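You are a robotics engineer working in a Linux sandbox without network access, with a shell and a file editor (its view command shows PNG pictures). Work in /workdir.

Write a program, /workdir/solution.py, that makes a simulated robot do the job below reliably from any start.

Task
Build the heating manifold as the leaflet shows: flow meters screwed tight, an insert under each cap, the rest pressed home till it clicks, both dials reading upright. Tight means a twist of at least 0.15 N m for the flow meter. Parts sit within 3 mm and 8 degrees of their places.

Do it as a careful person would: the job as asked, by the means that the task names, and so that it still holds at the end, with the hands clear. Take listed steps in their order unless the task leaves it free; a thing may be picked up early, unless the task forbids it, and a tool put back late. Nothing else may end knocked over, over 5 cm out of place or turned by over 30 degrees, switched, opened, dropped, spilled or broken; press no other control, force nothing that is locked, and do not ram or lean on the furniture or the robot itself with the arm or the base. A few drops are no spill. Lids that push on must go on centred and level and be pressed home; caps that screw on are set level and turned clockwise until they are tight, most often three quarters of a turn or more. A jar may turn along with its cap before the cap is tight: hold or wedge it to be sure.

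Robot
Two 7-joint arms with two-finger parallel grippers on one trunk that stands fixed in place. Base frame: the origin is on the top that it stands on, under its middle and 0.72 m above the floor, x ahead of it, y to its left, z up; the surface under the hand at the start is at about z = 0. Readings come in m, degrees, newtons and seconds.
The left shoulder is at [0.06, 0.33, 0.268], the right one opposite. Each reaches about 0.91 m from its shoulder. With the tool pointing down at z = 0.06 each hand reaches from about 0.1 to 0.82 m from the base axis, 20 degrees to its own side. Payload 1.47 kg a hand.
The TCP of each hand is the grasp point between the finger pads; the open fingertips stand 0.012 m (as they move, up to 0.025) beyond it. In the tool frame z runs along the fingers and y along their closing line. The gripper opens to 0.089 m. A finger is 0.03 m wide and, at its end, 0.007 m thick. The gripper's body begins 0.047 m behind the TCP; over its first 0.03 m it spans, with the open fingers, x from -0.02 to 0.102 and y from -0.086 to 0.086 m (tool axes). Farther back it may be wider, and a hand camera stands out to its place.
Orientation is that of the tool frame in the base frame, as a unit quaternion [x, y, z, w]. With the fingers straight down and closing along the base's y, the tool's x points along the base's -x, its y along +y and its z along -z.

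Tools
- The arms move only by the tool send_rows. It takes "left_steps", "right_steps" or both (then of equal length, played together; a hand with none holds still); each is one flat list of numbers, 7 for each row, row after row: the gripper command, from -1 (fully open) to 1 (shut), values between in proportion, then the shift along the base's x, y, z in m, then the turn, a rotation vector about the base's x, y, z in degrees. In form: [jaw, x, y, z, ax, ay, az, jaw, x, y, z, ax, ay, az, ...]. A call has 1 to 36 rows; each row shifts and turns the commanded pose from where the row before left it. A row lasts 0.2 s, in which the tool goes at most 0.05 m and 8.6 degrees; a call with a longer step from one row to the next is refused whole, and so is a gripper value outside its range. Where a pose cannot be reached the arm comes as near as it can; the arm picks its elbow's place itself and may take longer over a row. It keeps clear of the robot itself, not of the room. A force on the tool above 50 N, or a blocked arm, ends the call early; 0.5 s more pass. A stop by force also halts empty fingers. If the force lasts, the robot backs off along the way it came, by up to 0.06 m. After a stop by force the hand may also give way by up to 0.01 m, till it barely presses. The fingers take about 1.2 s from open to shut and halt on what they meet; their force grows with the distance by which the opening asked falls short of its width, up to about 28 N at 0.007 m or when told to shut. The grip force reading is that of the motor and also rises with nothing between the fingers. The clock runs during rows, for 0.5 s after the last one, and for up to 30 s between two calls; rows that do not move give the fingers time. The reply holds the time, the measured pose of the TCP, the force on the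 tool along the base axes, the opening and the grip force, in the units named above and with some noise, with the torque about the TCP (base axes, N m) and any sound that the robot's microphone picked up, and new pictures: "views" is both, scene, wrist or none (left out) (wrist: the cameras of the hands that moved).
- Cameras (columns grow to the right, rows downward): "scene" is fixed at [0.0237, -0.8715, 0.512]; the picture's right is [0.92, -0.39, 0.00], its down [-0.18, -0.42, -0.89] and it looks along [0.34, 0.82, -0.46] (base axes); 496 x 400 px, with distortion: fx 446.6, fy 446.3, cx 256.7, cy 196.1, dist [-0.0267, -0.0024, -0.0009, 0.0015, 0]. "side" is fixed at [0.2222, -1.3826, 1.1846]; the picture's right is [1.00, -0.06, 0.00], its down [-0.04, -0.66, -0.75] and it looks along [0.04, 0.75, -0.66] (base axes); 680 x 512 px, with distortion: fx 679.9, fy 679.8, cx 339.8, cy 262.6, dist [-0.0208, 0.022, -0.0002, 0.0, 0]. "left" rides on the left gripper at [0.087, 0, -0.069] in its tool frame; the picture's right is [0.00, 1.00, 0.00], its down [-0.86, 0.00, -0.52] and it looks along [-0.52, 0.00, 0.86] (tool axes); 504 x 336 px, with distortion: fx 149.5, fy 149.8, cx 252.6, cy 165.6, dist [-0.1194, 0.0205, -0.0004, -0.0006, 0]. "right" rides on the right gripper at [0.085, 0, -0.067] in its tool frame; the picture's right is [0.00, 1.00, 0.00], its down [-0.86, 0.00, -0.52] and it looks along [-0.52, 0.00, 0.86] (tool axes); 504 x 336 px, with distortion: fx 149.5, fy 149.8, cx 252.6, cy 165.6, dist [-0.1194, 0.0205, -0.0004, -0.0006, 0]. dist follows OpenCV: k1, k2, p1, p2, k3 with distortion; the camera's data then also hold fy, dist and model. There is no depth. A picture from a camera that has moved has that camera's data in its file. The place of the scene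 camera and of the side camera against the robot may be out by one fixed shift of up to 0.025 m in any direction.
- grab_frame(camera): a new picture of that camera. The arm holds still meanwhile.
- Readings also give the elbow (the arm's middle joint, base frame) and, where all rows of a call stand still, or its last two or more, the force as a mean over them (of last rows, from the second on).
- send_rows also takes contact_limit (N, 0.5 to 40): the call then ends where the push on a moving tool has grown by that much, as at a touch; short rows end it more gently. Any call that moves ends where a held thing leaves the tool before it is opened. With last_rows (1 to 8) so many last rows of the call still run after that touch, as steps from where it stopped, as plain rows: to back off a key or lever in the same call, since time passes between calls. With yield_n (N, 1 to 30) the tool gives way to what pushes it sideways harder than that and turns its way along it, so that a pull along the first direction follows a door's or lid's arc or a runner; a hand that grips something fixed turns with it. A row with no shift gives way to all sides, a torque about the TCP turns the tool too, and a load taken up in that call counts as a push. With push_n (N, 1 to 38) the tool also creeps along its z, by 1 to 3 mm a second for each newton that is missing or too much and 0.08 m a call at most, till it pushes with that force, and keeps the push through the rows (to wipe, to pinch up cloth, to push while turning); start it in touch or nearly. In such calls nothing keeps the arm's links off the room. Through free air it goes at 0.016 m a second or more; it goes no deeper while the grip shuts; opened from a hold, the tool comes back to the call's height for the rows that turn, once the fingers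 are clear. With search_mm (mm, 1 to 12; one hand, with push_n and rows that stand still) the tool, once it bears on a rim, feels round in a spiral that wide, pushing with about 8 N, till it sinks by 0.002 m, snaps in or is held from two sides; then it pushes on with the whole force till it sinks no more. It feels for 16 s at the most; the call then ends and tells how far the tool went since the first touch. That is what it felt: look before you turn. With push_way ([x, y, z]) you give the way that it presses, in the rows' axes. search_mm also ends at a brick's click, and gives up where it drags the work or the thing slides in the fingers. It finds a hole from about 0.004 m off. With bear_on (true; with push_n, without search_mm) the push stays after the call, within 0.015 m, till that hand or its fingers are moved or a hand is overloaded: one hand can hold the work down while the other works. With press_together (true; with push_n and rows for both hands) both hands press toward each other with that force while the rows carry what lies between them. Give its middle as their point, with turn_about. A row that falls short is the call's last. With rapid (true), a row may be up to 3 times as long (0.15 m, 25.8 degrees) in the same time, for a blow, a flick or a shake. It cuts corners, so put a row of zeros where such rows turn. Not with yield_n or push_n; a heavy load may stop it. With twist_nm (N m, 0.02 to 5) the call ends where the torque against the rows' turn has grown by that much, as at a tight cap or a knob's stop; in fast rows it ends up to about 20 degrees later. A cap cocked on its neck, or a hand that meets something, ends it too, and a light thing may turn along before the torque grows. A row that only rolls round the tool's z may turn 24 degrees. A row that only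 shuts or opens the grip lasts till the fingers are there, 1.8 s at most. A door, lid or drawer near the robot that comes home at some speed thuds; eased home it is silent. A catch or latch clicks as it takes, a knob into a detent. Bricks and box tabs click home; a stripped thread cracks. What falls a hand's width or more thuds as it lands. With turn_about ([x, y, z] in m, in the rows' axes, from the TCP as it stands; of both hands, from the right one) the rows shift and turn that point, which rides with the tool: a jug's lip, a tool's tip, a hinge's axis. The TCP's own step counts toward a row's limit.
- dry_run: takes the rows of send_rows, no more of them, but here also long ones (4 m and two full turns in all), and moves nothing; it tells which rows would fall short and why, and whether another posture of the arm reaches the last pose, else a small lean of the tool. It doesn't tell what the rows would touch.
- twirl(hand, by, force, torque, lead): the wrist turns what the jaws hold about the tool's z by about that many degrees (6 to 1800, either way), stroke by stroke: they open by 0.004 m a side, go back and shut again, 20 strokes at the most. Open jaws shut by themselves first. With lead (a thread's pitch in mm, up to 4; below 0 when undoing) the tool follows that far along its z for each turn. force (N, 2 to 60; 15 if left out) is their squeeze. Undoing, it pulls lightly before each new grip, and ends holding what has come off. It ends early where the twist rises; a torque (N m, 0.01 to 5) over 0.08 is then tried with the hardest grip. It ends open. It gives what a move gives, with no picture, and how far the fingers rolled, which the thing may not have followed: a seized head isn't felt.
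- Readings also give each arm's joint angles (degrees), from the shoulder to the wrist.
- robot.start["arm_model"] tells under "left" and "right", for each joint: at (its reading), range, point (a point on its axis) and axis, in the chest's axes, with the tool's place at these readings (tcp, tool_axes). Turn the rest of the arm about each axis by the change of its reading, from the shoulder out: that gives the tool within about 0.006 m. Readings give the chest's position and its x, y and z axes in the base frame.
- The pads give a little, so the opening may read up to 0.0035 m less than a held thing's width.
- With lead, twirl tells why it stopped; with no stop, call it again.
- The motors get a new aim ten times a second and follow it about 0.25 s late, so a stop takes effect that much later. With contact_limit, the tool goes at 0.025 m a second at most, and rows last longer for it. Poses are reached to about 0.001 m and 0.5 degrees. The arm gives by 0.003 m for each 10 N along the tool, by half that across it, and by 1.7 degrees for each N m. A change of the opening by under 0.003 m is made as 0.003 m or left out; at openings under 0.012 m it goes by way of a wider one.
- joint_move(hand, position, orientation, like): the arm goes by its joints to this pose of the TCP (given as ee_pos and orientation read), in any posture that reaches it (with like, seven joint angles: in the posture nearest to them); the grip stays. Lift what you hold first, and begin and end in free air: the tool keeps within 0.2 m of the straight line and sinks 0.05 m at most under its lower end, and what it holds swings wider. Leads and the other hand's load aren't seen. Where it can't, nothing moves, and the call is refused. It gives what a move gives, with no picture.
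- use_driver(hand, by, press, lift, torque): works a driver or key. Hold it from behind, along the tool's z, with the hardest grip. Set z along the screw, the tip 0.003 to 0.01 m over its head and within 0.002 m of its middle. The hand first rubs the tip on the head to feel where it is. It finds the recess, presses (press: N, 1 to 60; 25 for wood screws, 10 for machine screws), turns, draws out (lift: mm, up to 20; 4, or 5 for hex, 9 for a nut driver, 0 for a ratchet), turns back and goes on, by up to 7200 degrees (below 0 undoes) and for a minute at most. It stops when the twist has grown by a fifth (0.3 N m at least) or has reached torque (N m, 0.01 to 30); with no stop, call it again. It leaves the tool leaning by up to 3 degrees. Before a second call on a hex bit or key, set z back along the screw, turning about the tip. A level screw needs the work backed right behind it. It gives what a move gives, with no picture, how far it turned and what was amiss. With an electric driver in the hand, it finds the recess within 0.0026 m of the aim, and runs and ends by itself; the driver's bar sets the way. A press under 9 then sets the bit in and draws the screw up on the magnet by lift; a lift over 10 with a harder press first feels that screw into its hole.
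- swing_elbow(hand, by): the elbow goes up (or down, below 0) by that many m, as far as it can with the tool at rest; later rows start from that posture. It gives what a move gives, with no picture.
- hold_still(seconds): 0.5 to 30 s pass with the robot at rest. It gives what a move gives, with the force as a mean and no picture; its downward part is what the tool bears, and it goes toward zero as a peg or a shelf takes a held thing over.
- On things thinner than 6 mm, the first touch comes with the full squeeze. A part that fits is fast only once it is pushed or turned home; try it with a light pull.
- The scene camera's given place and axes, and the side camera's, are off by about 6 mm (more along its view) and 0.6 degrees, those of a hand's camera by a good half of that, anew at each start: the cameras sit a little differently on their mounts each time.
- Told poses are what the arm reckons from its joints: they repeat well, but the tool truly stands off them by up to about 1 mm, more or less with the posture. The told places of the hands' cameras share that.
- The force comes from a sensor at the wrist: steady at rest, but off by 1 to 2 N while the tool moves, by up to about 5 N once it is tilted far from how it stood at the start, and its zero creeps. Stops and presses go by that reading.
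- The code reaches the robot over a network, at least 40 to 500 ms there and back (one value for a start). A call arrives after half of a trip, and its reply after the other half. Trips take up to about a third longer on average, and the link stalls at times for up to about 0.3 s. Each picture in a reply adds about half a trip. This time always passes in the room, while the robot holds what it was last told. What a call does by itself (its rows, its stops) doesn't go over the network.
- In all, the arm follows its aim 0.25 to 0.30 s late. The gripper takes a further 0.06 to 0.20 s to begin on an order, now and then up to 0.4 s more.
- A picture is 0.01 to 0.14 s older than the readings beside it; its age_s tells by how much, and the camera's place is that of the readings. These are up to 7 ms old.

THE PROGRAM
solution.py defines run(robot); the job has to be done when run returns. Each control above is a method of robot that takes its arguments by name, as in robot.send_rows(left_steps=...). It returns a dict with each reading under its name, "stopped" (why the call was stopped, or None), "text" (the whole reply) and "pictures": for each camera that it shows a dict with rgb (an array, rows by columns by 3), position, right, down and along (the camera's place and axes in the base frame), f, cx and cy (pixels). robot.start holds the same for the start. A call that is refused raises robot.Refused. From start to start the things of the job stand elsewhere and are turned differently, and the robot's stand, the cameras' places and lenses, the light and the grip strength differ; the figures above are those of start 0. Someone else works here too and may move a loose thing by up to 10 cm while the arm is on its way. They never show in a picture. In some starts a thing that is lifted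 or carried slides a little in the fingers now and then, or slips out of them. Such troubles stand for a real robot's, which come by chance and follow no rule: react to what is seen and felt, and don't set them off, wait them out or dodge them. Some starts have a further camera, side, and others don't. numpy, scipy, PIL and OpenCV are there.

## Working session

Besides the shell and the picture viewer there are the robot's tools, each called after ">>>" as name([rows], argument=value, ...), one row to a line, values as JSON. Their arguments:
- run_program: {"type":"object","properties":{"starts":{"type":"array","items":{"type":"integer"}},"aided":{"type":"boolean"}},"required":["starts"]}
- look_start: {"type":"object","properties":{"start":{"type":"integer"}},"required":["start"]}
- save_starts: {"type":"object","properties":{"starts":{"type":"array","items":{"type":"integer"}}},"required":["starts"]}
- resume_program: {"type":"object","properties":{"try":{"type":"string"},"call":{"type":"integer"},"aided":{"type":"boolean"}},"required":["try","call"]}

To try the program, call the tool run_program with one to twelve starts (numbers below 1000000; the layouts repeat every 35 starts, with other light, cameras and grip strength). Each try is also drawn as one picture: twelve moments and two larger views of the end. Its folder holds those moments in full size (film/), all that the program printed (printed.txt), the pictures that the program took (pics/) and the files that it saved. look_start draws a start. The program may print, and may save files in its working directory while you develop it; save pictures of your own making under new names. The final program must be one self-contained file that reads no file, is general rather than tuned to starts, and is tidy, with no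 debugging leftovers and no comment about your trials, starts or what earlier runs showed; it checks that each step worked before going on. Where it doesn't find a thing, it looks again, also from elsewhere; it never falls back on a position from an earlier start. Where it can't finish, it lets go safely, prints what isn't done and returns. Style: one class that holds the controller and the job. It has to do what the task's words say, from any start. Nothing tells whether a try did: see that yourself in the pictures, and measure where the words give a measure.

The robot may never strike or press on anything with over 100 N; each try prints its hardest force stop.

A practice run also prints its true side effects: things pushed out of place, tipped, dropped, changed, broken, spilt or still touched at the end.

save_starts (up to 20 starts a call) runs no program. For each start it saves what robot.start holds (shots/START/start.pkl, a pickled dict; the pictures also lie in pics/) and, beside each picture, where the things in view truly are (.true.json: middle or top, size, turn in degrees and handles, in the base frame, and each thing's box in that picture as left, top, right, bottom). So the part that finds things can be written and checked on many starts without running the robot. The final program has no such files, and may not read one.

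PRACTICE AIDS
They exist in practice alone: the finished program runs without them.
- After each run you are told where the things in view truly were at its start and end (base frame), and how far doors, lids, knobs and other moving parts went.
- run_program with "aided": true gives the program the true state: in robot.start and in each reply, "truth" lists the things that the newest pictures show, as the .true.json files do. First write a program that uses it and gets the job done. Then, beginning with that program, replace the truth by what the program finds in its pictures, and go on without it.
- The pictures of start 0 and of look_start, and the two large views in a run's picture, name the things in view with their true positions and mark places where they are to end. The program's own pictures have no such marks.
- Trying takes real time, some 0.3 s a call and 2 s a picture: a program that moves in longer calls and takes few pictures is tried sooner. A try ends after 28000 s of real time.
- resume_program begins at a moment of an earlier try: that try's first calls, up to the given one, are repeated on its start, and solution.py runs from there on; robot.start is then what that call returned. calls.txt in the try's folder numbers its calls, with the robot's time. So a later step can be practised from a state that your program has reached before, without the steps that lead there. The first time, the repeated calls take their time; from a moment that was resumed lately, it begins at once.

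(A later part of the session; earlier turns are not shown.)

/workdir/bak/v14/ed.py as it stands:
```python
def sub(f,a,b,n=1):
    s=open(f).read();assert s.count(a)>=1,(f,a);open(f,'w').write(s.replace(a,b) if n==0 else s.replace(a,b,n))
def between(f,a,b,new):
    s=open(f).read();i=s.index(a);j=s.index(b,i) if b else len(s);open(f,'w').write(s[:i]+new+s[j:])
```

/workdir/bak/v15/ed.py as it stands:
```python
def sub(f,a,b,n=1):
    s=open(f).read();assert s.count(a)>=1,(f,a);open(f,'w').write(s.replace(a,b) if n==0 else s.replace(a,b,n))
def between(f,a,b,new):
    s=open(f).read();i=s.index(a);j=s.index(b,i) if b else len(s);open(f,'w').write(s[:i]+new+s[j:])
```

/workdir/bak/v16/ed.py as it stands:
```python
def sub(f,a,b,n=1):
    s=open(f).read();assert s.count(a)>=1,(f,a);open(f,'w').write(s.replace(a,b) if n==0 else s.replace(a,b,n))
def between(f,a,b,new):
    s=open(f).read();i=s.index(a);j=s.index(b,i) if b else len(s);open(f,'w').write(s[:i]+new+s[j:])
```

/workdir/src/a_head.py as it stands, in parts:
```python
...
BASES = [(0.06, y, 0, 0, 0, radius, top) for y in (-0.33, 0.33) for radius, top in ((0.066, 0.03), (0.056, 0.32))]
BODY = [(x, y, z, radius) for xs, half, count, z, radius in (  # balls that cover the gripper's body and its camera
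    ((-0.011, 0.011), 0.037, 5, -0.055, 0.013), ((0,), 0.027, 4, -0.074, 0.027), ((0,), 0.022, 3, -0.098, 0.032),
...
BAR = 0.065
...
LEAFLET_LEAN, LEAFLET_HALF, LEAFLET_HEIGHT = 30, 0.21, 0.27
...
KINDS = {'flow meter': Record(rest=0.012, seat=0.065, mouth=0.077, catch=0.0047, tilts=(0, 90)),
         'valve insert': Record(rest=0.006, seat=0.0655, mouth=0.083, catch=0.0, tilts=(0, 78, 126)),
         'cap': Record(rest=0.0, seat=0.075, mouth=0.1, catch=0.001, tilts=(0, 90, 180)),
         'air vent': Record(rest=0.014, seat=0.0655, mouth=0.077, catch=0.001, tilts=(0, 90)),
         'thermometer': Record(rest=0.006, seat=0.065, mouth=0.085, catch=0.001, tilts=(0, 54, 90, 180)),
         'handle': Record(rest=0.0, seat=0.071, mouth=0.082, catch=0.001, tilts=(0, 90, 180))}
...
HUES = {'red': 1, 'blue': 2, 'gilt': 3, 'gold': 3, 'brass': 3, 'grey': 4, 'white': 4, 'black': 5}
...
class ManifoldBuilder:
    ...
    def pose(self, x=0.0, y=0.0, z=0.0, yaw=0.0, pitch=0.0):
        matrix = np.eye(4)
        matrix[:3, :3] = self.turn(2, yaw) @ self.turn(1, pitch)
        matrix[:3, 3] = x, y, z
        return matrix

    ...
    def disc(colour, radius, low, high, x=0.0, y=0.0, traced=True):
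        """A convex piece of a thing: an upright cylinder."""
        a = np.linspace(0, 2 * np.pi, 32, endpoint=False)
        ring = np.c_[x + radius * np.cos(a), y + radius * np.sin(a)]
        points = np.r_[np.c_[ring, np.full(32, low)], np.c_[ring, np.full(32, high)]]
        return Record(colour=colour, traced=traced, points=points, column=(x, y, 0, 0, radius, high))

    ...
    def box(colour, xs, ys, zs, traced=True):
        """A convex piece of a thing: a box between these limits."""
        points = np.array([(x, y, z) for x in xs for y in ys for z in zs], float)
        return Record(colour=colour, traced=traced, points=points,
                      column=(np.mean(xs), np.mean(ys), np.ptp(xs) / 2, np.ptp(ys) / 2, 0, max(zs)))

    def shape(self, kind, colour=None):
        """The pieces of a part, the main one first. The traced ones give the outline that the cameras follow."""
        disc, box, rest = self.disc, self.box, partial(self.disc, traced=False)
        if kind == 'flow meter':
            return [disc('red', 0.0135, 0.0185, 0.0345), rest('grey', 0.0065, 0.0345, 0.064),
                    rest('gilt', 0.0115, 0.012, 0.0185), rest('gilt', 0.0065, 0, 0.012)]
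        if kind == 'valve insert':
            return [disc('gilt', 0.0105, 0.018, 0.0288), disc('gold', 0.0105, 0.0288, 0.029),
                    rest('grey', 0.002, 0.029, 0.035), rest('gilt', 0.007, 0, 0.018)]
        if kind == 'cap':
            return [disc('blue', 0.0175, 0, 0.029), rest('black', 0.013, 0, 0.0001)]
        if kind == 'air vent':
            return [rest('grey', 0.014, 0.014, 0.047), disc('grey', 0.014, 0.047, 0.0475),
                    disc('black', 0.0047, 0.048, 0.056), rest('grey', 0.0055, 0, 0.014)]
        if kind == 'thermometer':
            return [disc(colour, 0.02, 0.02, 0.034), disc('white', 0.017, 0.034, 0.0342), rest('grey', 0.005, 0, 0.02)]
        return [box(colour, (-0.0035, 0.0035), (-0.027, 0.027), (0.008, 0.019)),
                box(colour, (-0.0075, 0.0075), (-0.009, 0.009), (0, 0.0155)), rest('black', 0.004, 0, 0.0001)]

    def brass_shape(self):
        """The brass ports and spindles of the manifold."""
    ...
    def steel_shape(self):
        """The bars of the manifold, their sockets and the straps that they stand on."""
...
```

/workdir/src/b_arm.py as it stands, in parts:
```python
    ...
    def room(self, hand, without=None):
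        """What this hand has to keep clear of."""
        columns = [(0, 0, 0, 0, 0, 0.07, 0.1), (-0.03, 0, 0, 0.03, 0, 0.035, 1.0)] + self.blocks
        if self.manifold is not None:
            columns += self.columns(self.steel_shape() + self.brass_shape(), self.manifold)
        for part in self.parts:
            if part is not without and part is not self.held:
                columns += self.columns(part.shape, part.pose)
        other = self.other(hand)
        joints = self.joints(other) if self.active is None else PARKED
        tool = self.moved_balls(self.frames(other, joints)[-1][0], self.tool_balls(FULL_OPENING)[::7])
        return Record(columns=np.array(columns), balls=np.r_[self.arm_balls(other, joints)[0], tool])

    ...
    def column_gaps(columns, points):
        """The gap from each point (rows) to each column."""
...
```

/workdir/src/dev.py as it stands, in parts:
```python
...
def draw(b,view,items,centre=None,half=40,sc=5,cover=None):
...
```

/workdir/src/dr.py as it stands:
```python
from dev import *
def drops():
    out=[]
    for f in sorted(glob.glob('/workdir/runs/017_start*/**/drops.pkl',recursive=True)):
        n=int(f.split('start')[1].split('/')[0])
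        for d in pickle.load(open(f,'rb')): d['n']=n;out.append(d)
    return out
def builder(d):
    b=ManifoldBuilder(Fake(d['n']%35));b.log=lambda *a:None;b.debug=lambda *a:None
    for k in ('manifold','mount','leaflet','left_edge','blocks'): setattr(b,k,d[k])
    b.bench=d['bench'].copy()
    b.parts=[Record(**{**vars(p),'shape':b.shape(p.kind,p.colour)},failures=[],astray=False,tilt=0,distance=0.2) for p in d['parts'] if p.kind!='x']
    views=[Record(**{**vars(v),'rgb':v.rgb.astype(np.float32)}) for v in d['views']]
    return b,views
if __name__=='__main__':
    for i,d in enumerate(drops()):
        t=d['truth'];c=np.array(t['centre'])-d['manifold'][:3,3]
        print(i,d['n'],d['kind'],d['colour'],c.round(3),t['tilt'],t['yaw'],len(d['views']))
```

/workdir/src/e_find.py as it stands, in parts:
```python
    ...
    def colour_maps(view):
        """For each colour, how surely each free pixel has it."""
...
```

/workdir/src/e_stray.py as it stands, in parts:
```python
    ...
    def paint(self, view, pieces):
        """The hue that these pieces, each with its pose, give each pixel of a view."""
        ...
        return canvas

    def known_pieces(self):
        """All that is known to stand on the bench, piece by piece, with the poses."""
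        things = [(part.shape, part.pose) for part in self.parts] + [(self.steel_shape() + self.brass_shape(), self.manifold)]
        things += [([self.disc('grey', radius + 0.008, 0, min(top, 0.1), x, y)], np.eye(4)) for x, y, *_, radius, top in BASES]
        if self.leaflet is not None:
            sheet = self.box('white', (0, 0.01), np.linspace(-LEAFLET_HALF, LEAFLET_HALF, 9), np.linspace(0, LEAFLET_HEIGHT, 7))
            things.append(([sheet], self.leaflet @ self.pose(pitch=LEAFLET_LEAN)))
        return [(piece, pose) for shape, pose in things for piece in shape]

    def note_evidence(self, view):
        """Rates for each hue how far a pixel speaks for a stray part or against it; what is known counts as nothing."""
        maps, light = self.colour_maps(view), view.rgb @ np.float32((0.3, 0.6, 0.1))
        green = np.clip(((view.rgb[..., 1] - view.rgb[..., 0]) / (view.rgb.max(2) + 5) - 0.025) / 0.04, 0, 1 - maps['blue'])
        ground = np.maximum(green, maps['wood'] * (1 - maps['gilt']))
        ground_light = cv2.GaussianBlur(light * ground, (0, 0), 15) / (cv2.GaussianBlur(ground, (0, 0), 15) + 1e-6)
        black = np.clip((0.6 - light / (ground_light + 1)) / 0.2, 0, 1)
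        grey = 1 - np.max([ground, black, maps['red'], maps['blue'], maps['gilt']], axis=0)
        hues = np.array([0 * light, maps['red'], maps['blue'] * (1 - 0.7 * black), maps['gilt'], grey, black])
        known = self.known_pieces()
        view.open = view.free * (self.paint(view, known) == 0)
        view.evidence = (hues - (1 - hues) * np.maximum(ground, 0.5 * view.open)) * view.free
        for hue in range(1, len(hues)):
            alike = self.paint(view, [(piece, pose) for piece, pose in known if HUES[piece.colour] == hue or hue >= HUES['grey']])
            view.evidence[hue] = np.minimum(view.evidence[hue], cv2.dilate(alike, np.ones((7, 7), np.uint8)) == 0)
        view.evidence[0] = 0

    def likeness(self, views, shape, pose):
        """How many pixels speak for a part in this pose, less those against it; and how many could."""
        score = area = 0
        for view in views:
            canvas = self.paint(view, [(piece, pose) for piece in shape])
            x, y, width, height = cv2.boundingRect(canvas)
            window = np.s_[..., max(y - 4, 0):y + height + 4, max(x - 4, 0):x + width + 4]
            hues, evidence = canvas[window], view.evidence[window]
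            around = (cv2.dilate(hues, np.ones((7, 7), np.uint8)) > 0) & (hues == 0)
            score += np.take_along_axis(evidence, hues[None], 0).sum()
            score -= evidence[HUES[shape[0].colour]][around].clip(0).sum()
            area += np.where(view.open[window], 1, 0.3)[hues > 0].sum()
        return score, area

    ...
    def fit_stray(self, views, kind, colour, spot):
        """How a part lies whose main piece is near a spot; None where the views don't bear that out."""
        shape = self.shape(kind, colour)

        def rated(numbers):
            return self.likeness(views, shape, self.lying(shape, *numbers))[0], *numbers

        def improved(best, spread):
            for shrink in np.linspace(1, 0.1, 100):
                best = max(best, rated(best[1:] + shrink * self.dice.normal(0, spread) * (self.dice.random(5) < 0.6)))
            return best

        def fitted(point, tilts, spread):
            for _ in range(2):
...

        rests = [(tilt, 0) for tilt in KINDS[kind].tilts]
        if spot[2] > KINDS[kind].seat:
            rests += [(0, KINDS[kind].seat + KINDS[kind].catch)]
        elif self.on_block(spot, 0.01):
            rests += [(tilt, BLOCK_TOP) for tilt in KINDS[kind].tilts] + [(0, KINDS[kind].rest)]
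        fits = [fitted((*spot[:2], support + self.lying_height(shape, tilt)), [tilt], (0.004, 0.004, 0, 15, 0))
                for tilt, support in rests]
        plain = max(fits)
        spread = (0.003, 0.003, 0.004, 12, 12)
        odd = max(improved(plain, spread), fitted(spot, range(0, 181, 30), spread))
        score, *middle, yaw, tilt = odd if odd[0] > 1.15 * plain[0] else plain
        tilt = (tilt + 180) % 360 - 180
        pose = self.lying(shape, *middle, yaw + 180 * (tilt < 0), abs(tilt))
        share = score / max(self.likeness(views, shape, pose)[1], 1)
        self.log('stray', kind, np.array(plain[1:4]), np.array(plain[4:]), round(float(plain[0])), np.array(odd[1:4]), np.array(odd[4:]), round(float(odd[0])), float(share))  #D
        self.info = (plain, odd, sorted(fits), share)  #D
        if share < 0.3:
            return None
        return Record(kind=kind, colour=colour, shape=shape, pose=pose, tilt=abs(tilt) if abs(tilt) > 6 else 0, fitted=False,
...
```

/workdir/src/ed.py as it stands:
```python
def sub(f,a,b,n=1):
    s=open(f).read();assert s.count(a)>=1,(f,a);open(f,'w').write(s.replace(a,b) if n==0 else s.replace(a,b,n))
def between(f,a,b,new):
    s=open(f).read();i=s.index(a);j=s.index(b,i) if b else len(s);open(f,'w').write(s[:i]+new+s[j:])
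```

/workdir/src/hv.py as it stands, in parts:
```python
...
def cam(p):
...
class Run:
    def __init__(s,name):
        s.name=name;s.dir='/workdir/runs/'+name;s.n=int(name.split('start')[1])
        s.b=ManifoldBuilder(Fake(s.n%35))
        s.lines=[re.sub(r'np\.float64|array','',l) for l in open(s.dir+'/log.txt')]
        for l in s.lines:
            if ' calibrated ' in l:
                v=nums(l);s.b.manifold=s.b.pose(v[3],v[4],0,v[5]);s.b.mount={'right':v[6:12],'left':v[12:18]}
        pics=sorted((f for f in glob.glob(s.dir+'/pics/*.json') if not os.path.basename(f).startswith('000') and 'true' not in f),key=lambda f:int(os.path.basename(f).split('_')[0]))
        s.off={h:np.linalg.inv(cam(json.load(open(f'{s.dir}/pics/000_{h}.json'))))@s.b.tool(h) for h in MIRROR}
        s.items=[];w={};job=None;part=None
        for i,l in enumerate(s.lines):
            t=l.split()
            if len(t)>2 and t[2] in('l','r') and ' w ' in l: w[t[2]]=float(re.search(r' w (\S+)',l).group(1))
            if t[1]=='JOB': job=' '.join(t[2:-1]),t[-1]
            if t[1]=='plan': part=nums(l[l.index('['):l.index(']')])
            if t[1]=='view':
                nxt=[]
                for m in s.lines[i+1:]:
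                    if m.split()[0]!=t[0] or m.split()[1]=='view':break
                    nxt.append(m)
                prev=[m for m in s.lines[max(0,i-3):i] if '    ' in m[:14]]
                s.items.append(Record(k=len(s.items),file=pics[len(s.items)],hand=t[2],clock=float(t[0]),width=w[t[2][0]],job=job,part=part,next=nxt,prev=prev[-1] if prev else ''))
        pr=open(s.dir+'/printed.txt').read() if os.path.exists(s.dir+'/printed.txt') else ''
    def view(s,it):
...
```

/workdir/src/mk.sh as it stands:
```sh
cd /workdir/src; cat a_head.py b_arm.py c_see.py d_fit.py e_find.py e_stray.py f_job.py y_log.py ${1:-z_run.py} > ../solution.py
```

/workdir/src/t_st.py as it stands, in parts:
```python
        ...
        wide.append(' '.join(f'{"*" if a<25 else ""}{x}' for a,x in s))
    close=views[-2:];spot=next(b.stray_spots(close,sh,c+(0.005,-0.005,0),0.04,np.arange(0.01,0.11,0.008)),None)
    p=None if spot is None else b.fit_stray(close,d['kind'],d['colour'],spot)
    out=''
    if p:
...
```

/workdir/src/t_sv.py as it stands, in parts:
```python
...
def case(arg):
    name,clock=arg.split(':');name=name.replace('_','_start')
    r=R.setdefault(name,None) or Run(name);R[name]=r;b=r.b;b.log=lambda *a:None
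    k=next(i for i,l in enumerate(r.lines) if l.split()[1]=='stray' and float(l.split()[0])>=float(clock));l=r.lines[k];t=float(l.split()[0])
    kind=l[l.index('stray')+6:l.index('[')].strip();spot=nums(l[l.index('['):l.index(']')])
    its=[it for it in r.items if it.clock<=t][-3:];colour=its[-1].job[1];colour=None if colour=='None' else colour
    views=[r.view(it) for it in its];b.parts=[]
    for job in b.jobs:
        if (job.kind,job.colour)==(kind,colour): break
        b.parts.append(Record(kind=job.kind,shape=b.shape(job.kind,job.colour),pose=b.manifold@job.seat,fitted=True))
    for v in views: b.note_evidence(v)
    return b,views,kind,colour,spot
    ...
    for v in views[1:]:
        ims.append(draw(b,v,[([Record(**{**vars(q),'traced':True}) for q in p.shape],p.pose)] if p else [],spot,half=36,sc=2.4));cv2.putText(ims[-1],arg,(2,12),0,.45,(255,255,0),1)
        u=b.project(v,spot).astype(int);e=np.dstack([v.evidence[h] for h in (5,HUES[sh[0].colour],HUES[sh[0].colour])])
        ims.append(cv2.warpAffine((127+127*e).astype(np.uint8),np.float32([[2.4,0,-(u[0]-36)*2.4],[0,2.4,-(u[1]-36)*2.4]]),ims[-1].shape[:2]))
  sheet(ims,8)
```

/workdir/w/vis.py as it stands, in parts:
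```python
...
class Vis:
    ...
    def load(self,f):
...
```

View /workdir/w/o.png

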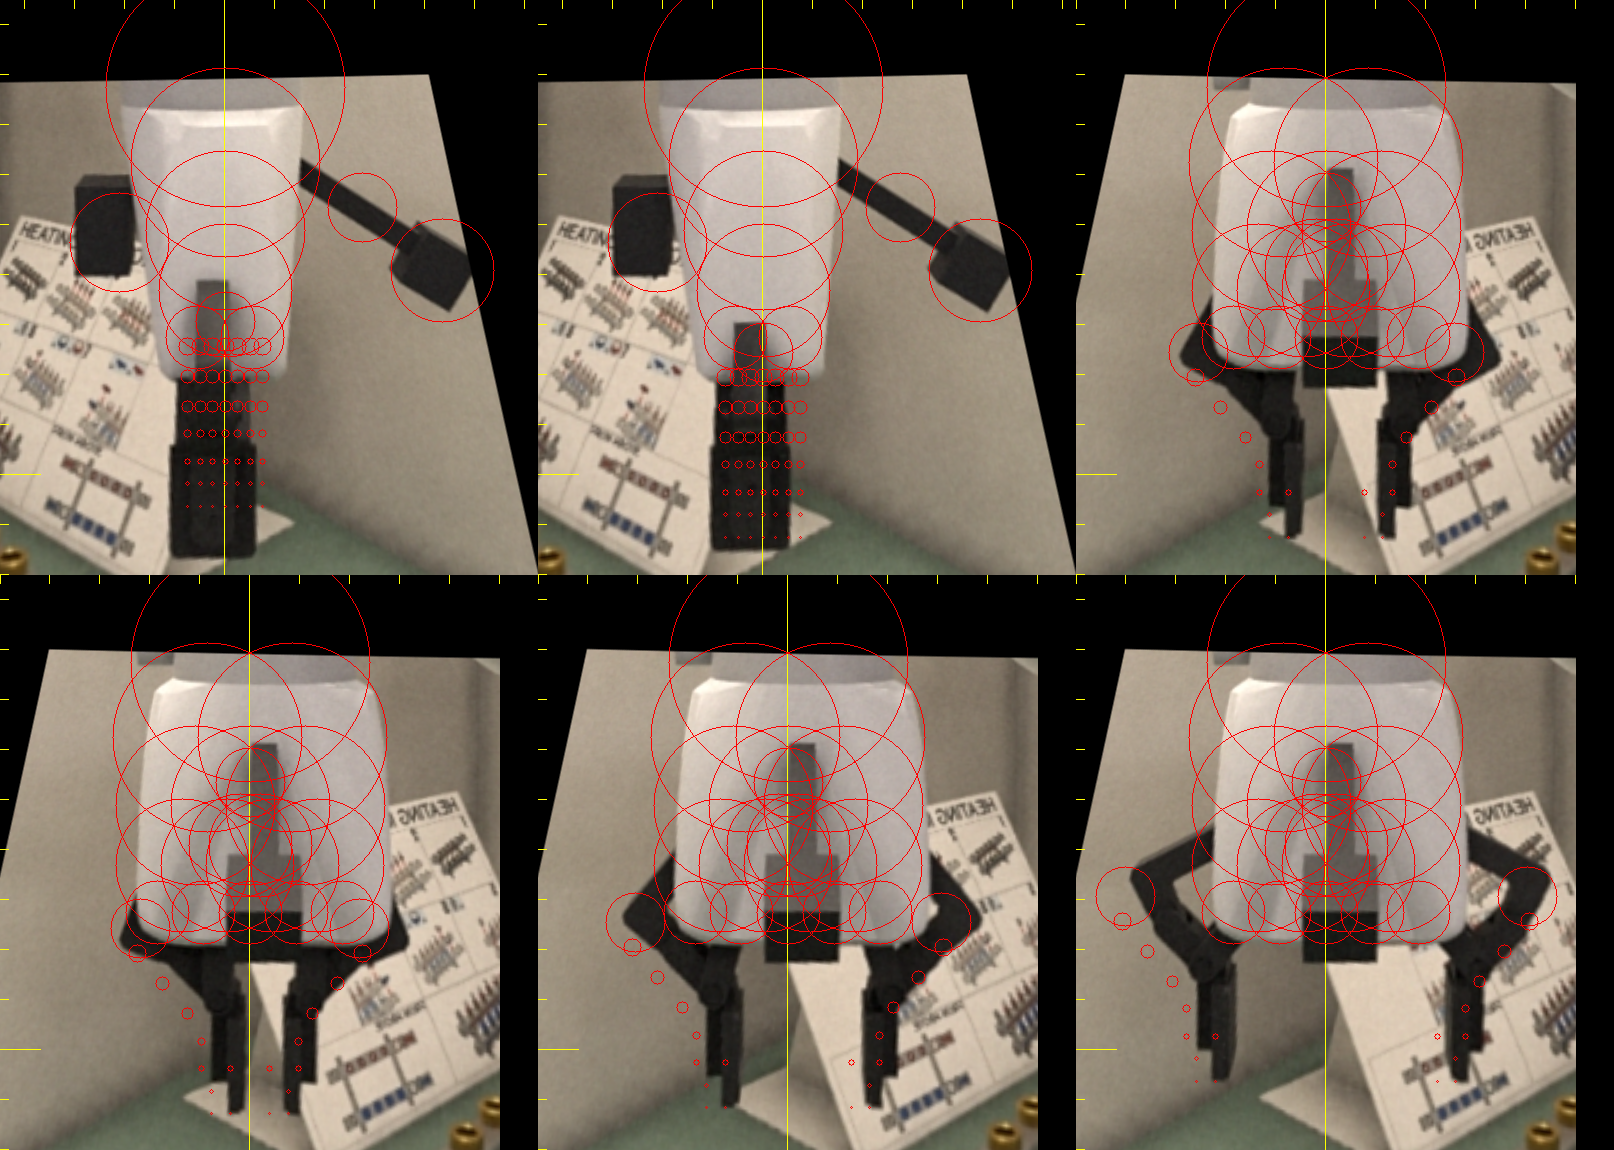

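```bash
cd /workdir/src; python3 - <<'E'
from ed import *
between('e_stray.py','    def known_pieces','    def likeness','''    def known_pieces(self):
        """All that is known to stand on the bench, piece by piece, with the poses."""
        stripes = [self.box(colour, (x + side, x + side), (-0.12, 0.12), (0.04, 0.052))
                   for colour, x in (('red', BAR), ('blue', -BAR)) for side in (-0.017, 0.017)]
        feet = [self.disc('grey', radius + 0.008, 0, min(top, 0.1), x, y) for x, y, *_, radius, top in BASES + TRUNK]
        things = [(part.shape, part.pose) for part in self.parts]
        things += [(self.steel_shape() + self.brass_shape() + stripes, self.manifold), (feet, np.eye(4))]
        if self.leaflet is not None:
            sheet = self.box('white', (0, 0.01), LEAFLET_HALF * np.linspace(-1, 1, 9), np.linspace(0, LEAFLET_HEIGHT, 7))
            things.append(([sheet], self.leaflet @ self.pose(pitch=LEAFLET_LEAN)))
        return [(piece, pose) for shape, pose in things for piece in shape]

    def note_evidence(self, view):
        """Rates for each hue how far a pixel speaks for a stray part or against it; what is known counts as nothing."""
        maps, level, light = self.colour_maps(view), view.rgb.max(2) + 5, view.rgb @ np.float32((0.3, 0.6, 0.1))
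        green = np.clip(((view.rgb[..., 1] - view.rgb[..., 0]) / level - 0.025) / 0.04, 0, 1 - maps['blue'])
        ground = np.maximum(green, maps['wood'] * (1 - maps['gilt']))
        ground_light = cv2.GaussianBlur(light * ground, (0, 0), 15) / (cv2.GaussianBlur(ground, (0, 0), 15) + 1e-6)
        shade = np.clip((0.6 - light / (ground_light + 1)) / 0.2, 0, 1)
        # Hollows and black knobs are darker than all that lies round them.
        rim = cv2.morphologyEx(level, cv2.MORPH_CLOSE, cv2.getStructuringElement(cv2.MORPH_ELLIPSE, (35, 35)))
        black = np.clip((0.8 - level / rim) / 0.2, 0, 1 - ground)
        grey = 1 - np.max([ground, shade, maps['red'], maps['blue'], maps['gilt']], axis=0)
        hues = np.array([0 * light, maps['red'], maps['blue'], maps['gilt'], grey, black])
        known = self.known_pieces()
        view.open = view.free * (self.paint(view, known) == 0)
        view.evidence = (hues - (1 - hues) * np.maximum(ground, 0.5 * view.open)) * view.free
        for hue in range(1, HUES['black']):
            alike = self.paint(view, [(piece, pose) for piece, pose in known if hue in (HUES[piece.colour], HUES['grey'])])
            view.evidence[hue] = np.minimum(view.evidence[hue], cv2.dilate(alike, np.ones((7, 7), np.uint8)) == 0)
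        view.evidence[0] = 0
        view.evidence[HUES['black']] *= 3

''')
sub('a_head.py',"BODY = [","TRUNK = [(0, 0, 0, 0, 0, 0.07, 0.1), (-0.03, 0, 0, 0.03, 0, 0.035, 1.0)]\nBODY = [")
sub('b_arm.py',"columns = [(0, 0, 0, 0, 0, 0.07, 0.1), (-0.03, 0, 0, 0.03, 0, 0.035, 1.0)] + self.blocks","columns = TRUNK + self.blocks")
sub('e_stray.py',"""        plain = max(fits)
        spread = (0.003, 0.003, 0.004, 12, 12)
        odd = max(improved(plain, spread), fitted(spot, range(0, 181, 30), spread))
""","""        plain = odd = max(fits)
        if self.column_gaps(self.room(self.active).columns, spot[None] * (1, 1, 0)).min() < 0.03:  # it may lean on something
            spread = (0.003, 0.003, 0.004, 12, 12)
            odd = max(improved(plain, spread), fitted(spot, range(0, steepest, 30), spread))
""")
sub('e_stray.py',"""        shape = self.shape(kind, colour)

        def rated(numbers):
            return""","""        shape, steepest = self.shape(kind, colour), max(KINDS[kind].tilts) + 25

        def rated(numbers):
            numbers = *numbers[:4], np.clip(numbers[4], -steepest, steepest)
            return""")
sub('t_sv.py',"b.parts=[]","b.parts=[];b.active='left';b.blocks=[]")
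sub('dr.py',"b.bench=d","b.active='left';b.bench=d")
E
sh mk.sh; python3 t_sv.py 018_13:1352 018_26:2002 018_0:1569 018_3:1193 018_0:1630 018_3:1260 018_26:1861 018_0:2306 018_3:2118 019_74:961 019_74:1029 019_74:1655 018_13:1500 018_26:1060 018_0:2110 018_26:1644; cat ../w/res2.txt | grep -c .; grep NONE ../w/res2.txt
```

```text
018_13:1352 cap [0.198 0.232 0.01 ] 180 [(90, 1361), (0, 1603), (180, 1928)] odd [ 180 1928] 1.04
018_26:2002 cap [ 0.107 -0.403  0.018] 180 [(90, 2071), (0, 2247), (180, 3333)] odd [ 180 3333] 2.04
018_0:1569 cap [ 0.347 -0.252  0.01 ] 180 [(90, 1755), (0, 1858), (180, 3114)] odd [ 180 3114] 1.52
018_3:1193 cap [0.275 0.007 0.018] 180 [(90, 1594), (0, 1643), (180, 3487)] odd [ 180 3505] 1.79
018_0:1630 cap [ 0.399 -0.349  0.01 ] 90 [(180, -629), (0, 1679), (90, 1857)] odd [  90 1857] 0.91
018_3:1260 cap [ 0.255 -0.053  0.01 ] 0 [(180, -448), (90, 1764), (0, 2037)] odd [   0 2037] 0.93
018_26:1861 handle [ 0.333 -0.045  0.01 ] 0 [(180, 805), (90, 811), (0, 866)] odd [ 21 974] 0.78
018_0:2306 handle [ 0.331 -0.05   0.01 ] 90 [(180, 339), (0, 579), (90, 1046)] odd [  90 1046] 0.82
018_3:2118 handle [0.29  0.322 0.01 ] 143 [(180, 531), (90, 704), (0, 749)] odd [143 912] 1.36
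25
0 handl 90 [133 -28] NONE 1s
11 flow  90 [ 42 167] NONE 3s
13 therm 180 [ -42 -154] NONE 1s
19 valve 78 [ 37 243] NONE 3sTraceback (most recent call last):
  File "/workdir/src/t_sv.py", line 19, in <module>
    spot=next(b.stray_spots(views,sh,spot,0.04,np.arange(0.01,0.11,0.008)));p=b.fit_stray(views,kind,colour,spot)
StopIteration
```

View /workdir/w/o.png

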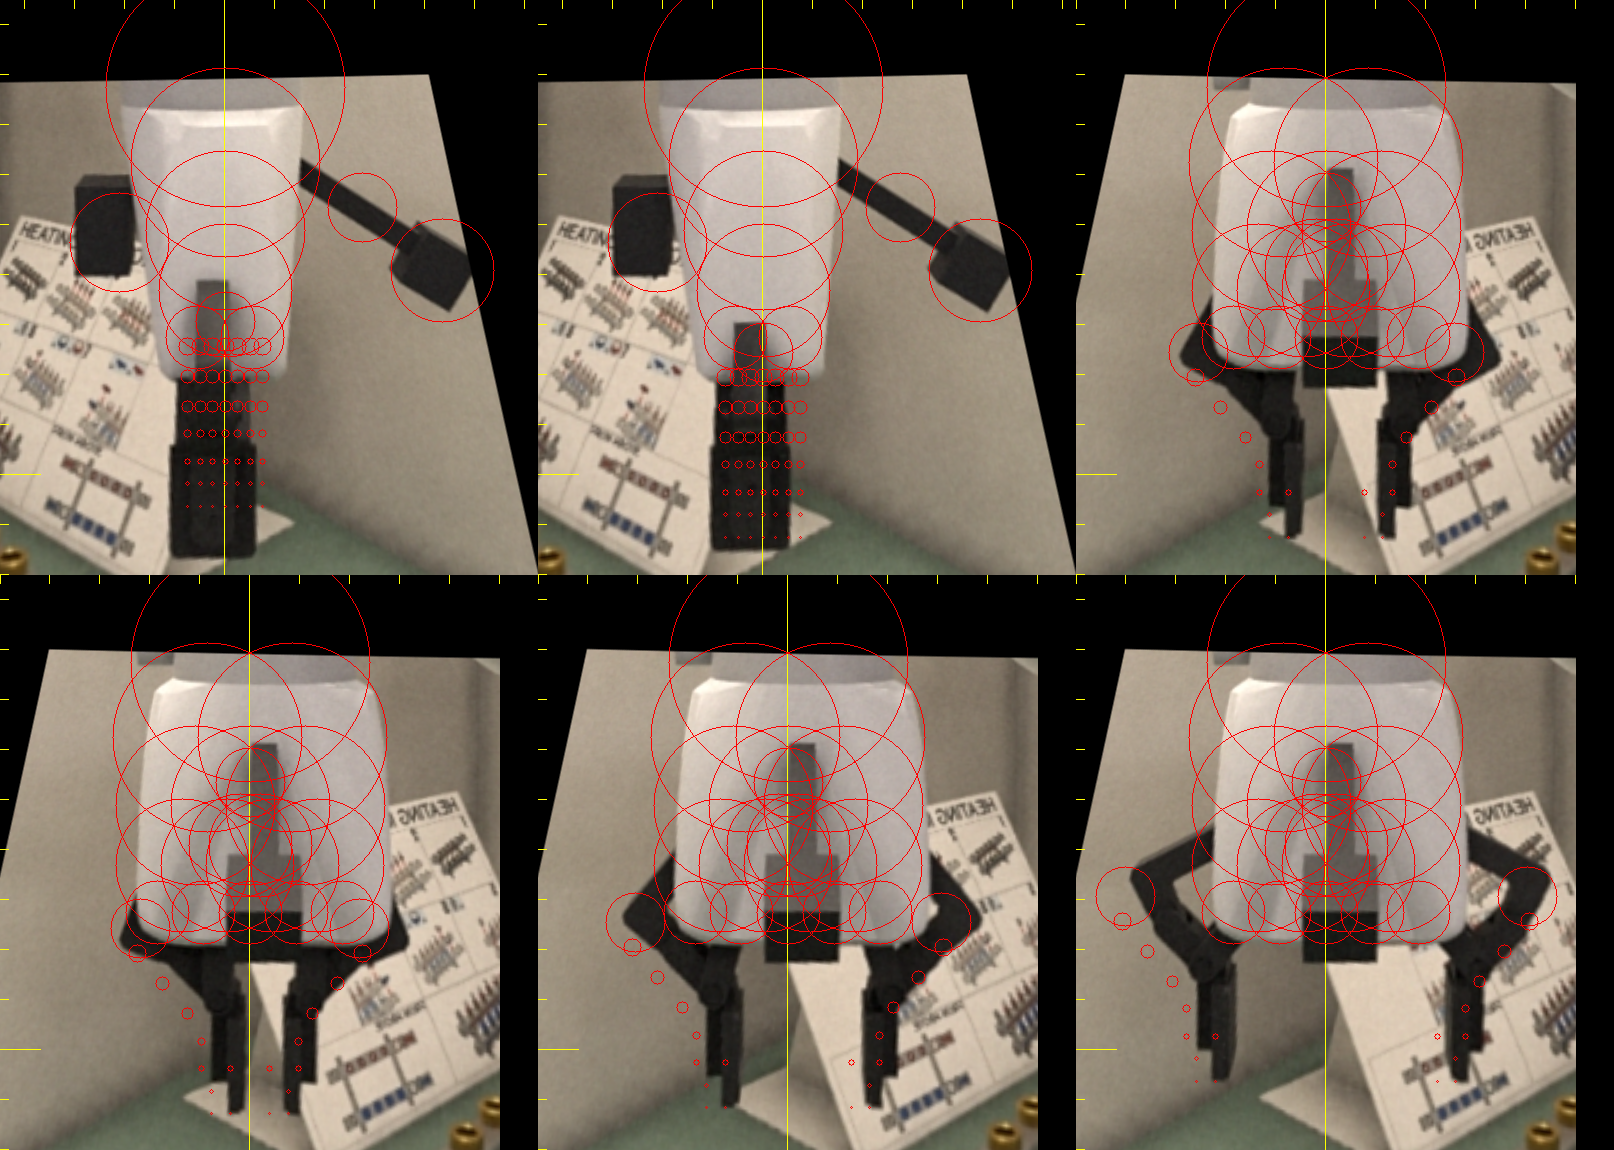

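```bash
cd /workdir/src; cat > t_ev.py <<'E'
from t_sv import *
ims=[]
for arg in sys.argv[1:]:
    b,views,kind,colour,spot=case(arg);h=HUES[b.shape(kind,colour)[0].colour]
    for v in views:
        ims+=[draw(b,v,[],None,sc=0.8),cv2.resize((127+127*v.evidence[h][:250]).astype(np.uint8),None,fx=.8,fy=.8),cv2.resize((127+42*v.evidence[5][:250]).astype(np.uint8),None,fx=.8,fy=.8)]
sheet(ims,3)
E
python3 t_ev.py 019_74:961
```

```text
(no output)
```

View /workdir/w/o.png

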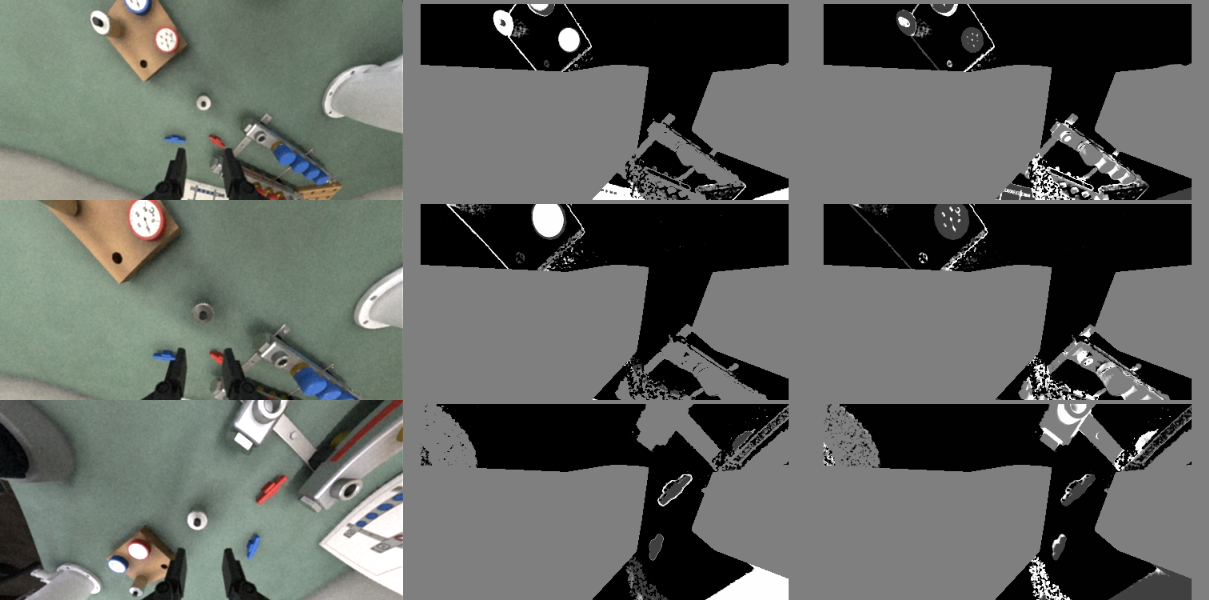

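```bash
cd /workdir/src; python3 - <<'E'
from ed import *
sub('hv.py',"cam(json.load(open(f'{s.dir}/pics/000_{h}.json')))","cam(s.b.robot.start['pictures'][h])")
E
python3 t_sv.py 018_13:1352 018_26:2002 018_26:1861 018_0:2306 018_3:2118 019_74:961 019_74:1029 019_74:1655 018_13:1500 018_26:1060 018_0:2110 018_26:1644 019_74:927 019_74:1395 019_74:539 018_13:2258; cat ../w/res2.txt | grep -c .; grep NONE ../w/res2.txt
```

```text
018_13:1352 cap [0.198 0.232 0.01 ] 180 [(90, 1361), (0, 1603), (180, 1928)] odd [ 180 1928] 1.04
018_26:2002 cap [ 0.107 -0.403  0.018] 180 [(90, 2071), (0, 2247), (180, 3333)] odd [ 180 3333] 2.04
018_26:1861 handle [ 0.333 -0.045  0.01 ] 0 [(180, 805), (90, 811), (0, 866)] odd [ 21 974] 0.78
018_0:2306 handle [ 0.331 -0.05   0.01 ] 90 [(180, 336), (0, 553), (90, 1095)] odd [  90 1095] 0.83
018_3:2118 handle [0.29  0.322 0.01 ] 139 [(180, 537), (90, 686), (0, 749)] odd [139 934] 1.5
019_74:961 air vent [0.268 0.028 0.026] 0 [(90, -190), (0, 1242)] odd [   0 1242] 0.69
019_74:1029 air vent [0.261 0.035 0.018] 0 [(90, -96), (0, 1440)] odd [   0 1440] 0.76
019_74:1655 air vent [0.26  0.027 0.034] 0 [(90, -141), (0, 1294)] odd [   0 1294] 0.65
018_13:1500 air vent [0.222 0.042 0.026] 0 [(90, -23), (0, 1201)] odd [   0 1201] 0.64
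018_26:1060 air vent [ 0.407 -0.688  0.026] 0 [(90, 198), (0, 1424)] odd [   0 1424] 0.73
018_0:2110 thermometer [ 0.312 -0.307  0.01 ] 0 [(90, 102), (180, 106), (54, 807), (0, 1592)] odd [   0 1592] 0.76
018_26:1644 thermometer [ 0.136 -0.08   0.01 ] 180 [(0, -323), (54, 140), (90, 699), (180, 1191)] odd [ 180 1191] 0.68
019_74:927 air vent [0.306 0.065 0.01 ] 90 [(0, 235), (90, 1344)] odd [  90 1344] 0.64
48
0 handl 90 [133 -28] NONE 1s
11 flow  90 [ 42 167] NONE 3s
13 therm 180 [ -42 -154] NONE 1s
19 valve 78 [ 37 243] NONE 3s
46 valve 78 [-53 156] NONE 3sTraceback (most recent call last):
  File "/workdir/src/t_sv.py", line 19, in <module>
    spot=next(b.stray_spots(views,sh,spot,0.04,np.arange(0.01,0.11,0.008)));p=b.fit_stray(views,kind,colour,spot)
StopIteration
```

View /workdir/w/o.png

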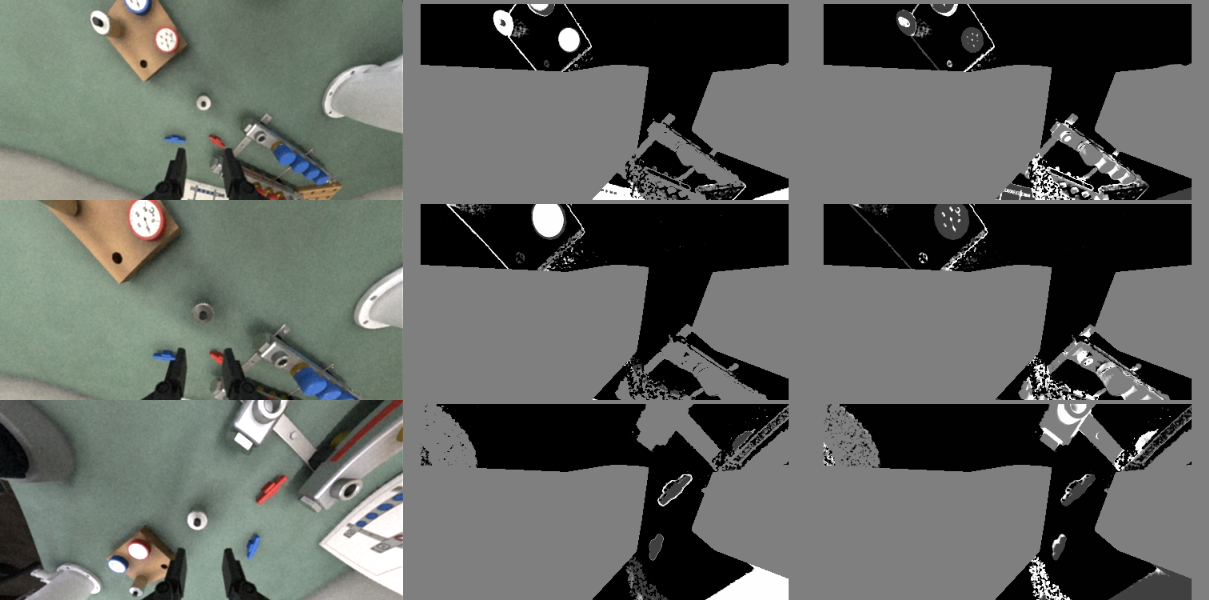

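```bash
cd /workdir/src; python3 - <<'E'
from ed import *
sub('t_sv.py',"np.arange(0.01,0.11,0.008)));p=","np.arange(0.01,0.11,0.008)),None)\n    if spot is None: print(arg,'no patch');continue\n    p=")
sub('t_sv.py',"for h in (5,HUES[sh[0].colour],HUES[sh[0].colour])])","for h in (5,HUES[sh[0].colour],HUES[sh[0].colour])])/(3,1,1)")
sub('t_sv.py',"half=36,sc=2.4","half=36,sc=SC");sub('t_sv.py',"2.4","SC",0);sub('t_sv.py',"R={};","SC=float(os.environ.get('SC',2.4));R={};");sub('t_sv.py',"sheet(ims,8)","sheet(ims,8 if SC<3 else 4)")
E
SC=4.5 python3 t_sv.py 018_26:1861 018_3:2118 018_13:2282
```

```text
018_26:1861 handle [ 0.333 -0.045  0.01 ] 0 [(180, 817), (90, 821), (0, 866)] odd [ 22 954] 0.78
018_3:2118 handle [0.29  0.322 0.01 ] 139 [(180, 537), (90, 686), (0, 749)] odd [139 934] 1.5
018_13:2282 handle [0.22  0.345 0.106] 170 [(180, -553), (0, -499), (90, -42), (0, -21)] odd [190 599] 0.44
```

View /workdir/w/o.png

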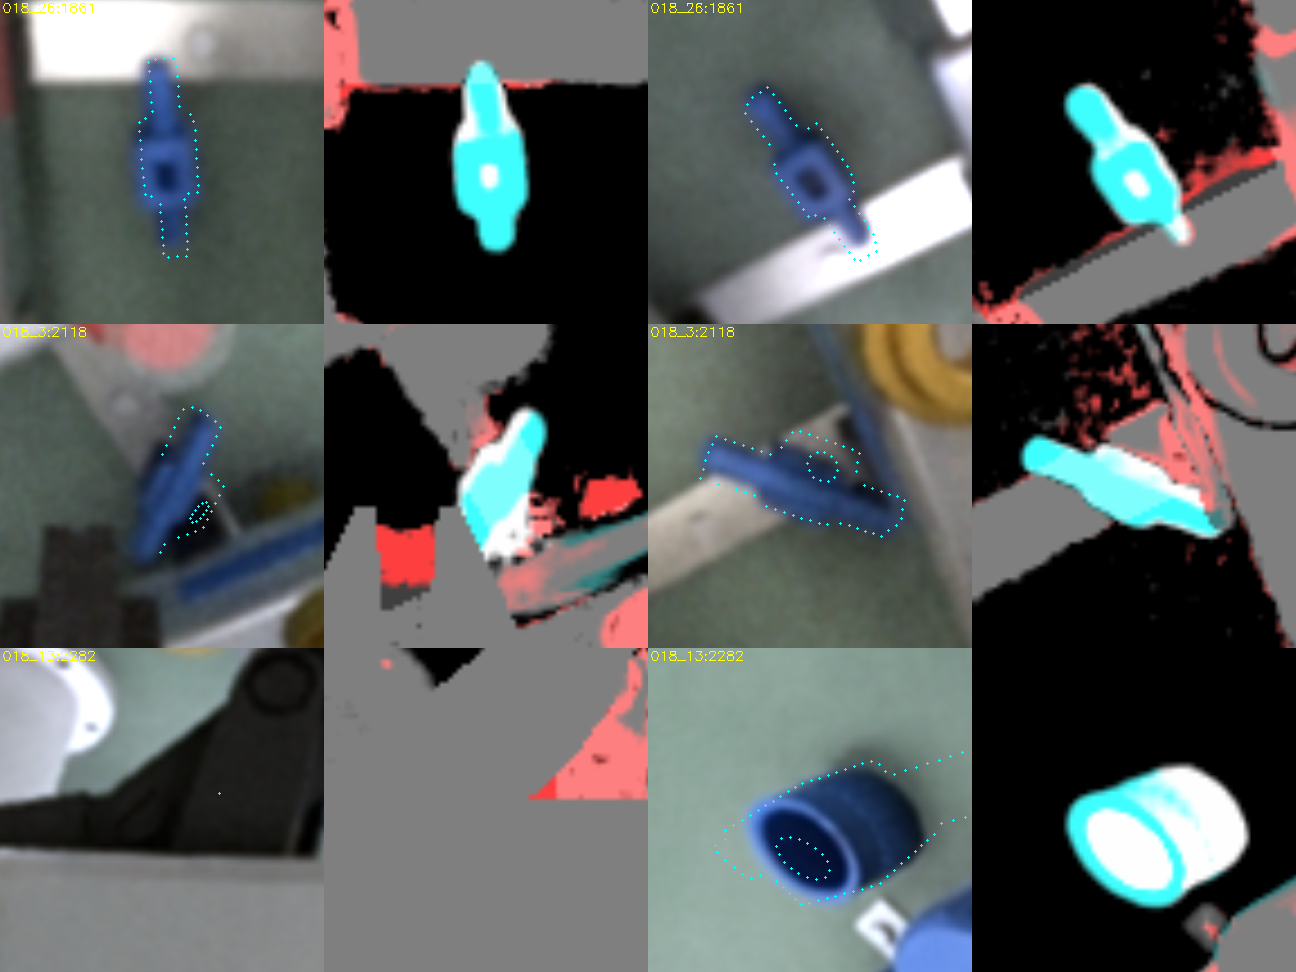

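```bash
cd /workdir/src; python3 - <<'E'
from ed import *
between('e_stray.py',"        # Hollows and black knobs","    def likeness",'''        grey = 1 - np.max([ground, shade, maps['red'], maps['blue'], maps['gilt']], axis=0)
        hues = np.array([0 * light, maps['red'], maps['blue'], maps['gilt'], grey, self.dips(level) * (1 - ground)])
        known = self.known_pieces()
        view.open = view.free * (self.paint(view, known) == 0)
        view.evidence = (hues - (1 - hues) * np.maximum(ground, 0.5 * view.open)) * view.free
        for hue in range(1, HUES['black']):
            alike = self.paint(view, [(piece, pose) for piece, pose in known if HUES[piece.colour] in (hue, HUES['grey'])])
            view.evidence[hue] = np.minimum(view.evidence[hue], cv2.dilate(alike, np.ones((7, 7), np.uint8)) == 0)
        # A hollow is darker than the part all round it. It weighs most, for it alone tells which way up a part is.
        hollow = self.dips(level, (ground < 0.5) & ((grey < 0.5) | (view.open > 0)))
        view.evidence[HUES['black']] = 3 * np.minimum(view.evidence[HUES['black']], hollow)
        view.evidence[[HUES['red'], HUES['blue']]] -= view.evidence[HUES['black']].clip(0, 2)
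        view.evidence[0] = 0

    @staticmethod
    def dips(level, mask=1):
        """How surely each pixel is darker than those of the mask that enclose it."""
        rim = cv2.morphologyEx(level * mask, cv2.MORPH_CLOSE, cv2.getStructuringElement(cv2.MORPH_ELLIPSE, (35, 35)))
        return np.clip((0.8 - level / (rim + 1)) / 0.2, 0, 1)

''')
sub('a_head.py',"rest('black', 0.004, 0, 0.0001)]","\n                box('black', (-0.0017, 0.0017), (-0.003, 0.003), (0, 0.0001), False)]")
sub('a_head.py',"(0, 0.0155)), \n","(0, 0.0155)),\n")
E
sh mk.sh; SC=2.4 python3 t_sv.py 018_26:1861 018_3:2118 018_13:1352 018_26:2002 018_0:1569 018_3:1193 018_0:1630 018_3:1260 018_0:2306 019_74:961 019_74:1655 018_0:2110 018_26:1644 019_74:927 019_74:539 019_74:686; cat fake.py | head -60
```

```text
018_26:1861 handle [ 0.333 -0.043  0.01 ] 180 [(90, 467), (0, 532), (180, 610)] odd [185 701] 0.56
018_3:2118 no patch
018_13:1352 cap [0.198 0.234 0.01 ] 180 [(90, 285), (0, 505), (180, 1964)] odd [ 180 1973] 1.07
018_26:2002 cap [ 0.113 -0.413  0.01 ] 180 [(0, -691), (90, -295), (180, 2532)] odd [ 180 2532] 1.56
018_0:1569 cap [ 0.345 -0.25   0.01 ] 180 [(90, -175), (0, -95), (180, 2760)] odd [ 180 2760] 1.37
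018_3:1193 cap [0.281 0.009 0.01 ] 180 [(90, -428), (0, -323), (180, 3206)] odd [ 180 3226] 1.63
018_0:1630 cap [ 0.399 -0.349  0.01 ] 90 [(180, -637), (0, 1670), (90, 1852)] odd [  90 1852] 0.92
018_3:1260 cap [ 0.255 -0.053  0.01 ] 0 [(180, -448), (90, 1764), (0, 2037)] odd [   0 2037] 0.93
018_0:2306 handle [ 0.331 -0.05   0.01 ] 90 [(180, 465), (0, 536), (90, 1056)] odd [  90 1056] 0.81
019_74:961 air vent [0.268 0.028 0.026] 0 [(90, -194), (0, 1239)] odd [   0 1239] 0.69
019_74:1655 air vent [0.26  0.027 0.034] 0 [(90, -171), (0, 1298)] odd [   0 1298] 0.65
018_0:2110 thermometer [ 0.312 -0.307  0.01 ] 0 [(180, 93), (90, 96), (54, 824), (0, 1600)] odd [   0 1600] 0.76
018_26:1644 thermometer [ 0.138 -0.08   0.01 ] 180 [(0, -313), (54, 84), (90, 611), (180, 1181)] odd [ 180 1181] 0.67
019_74:927 air vent [0.306 0.065 0.01 ] 90 [(0, 226), (90, 1281)] odd [  90 1281] 0.61
019_74:539 valve insert [0.344 0.615 0.01 ] 126 [(0, 306), (78, 427), (126, 513)] odd [126 513] 0.51
019_74:686 valve insert [0.321 0.664 0.01 ] 0 [(78, 184), (126, 300), (0, 566)] odd [  0 566] 0.68
"""Kinematic stand-in for the robot, to test the planner offline."""
import pickle, numpy as np, time
from scipy.spatial.transform import Rotation
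class Refused(Exception): pass
class Fake:
    Refused=Refused
    def __init__(s,n):
        s.start=pickle.load(open(f'/workdir/shots/{n}/start.pkl','rb'));s.st=dict(s.start);s.log=[];s.st['stopped']=None
    def joint_move(s,hand,position,orientation,like):
        s.log.append((hand[0],np.round(like).astype(int).tolist()))
        s.st.update({hand+'_ee_pos':position,hand+'_orientation':orientation,hand+'_joint angles':like});return dict(s.st)
    def send_rows(s,**k): return dict(s.st)
    def grab_frame(s,camera): return {'pictures':{camera:s.start['pictures'][camera]}}
```

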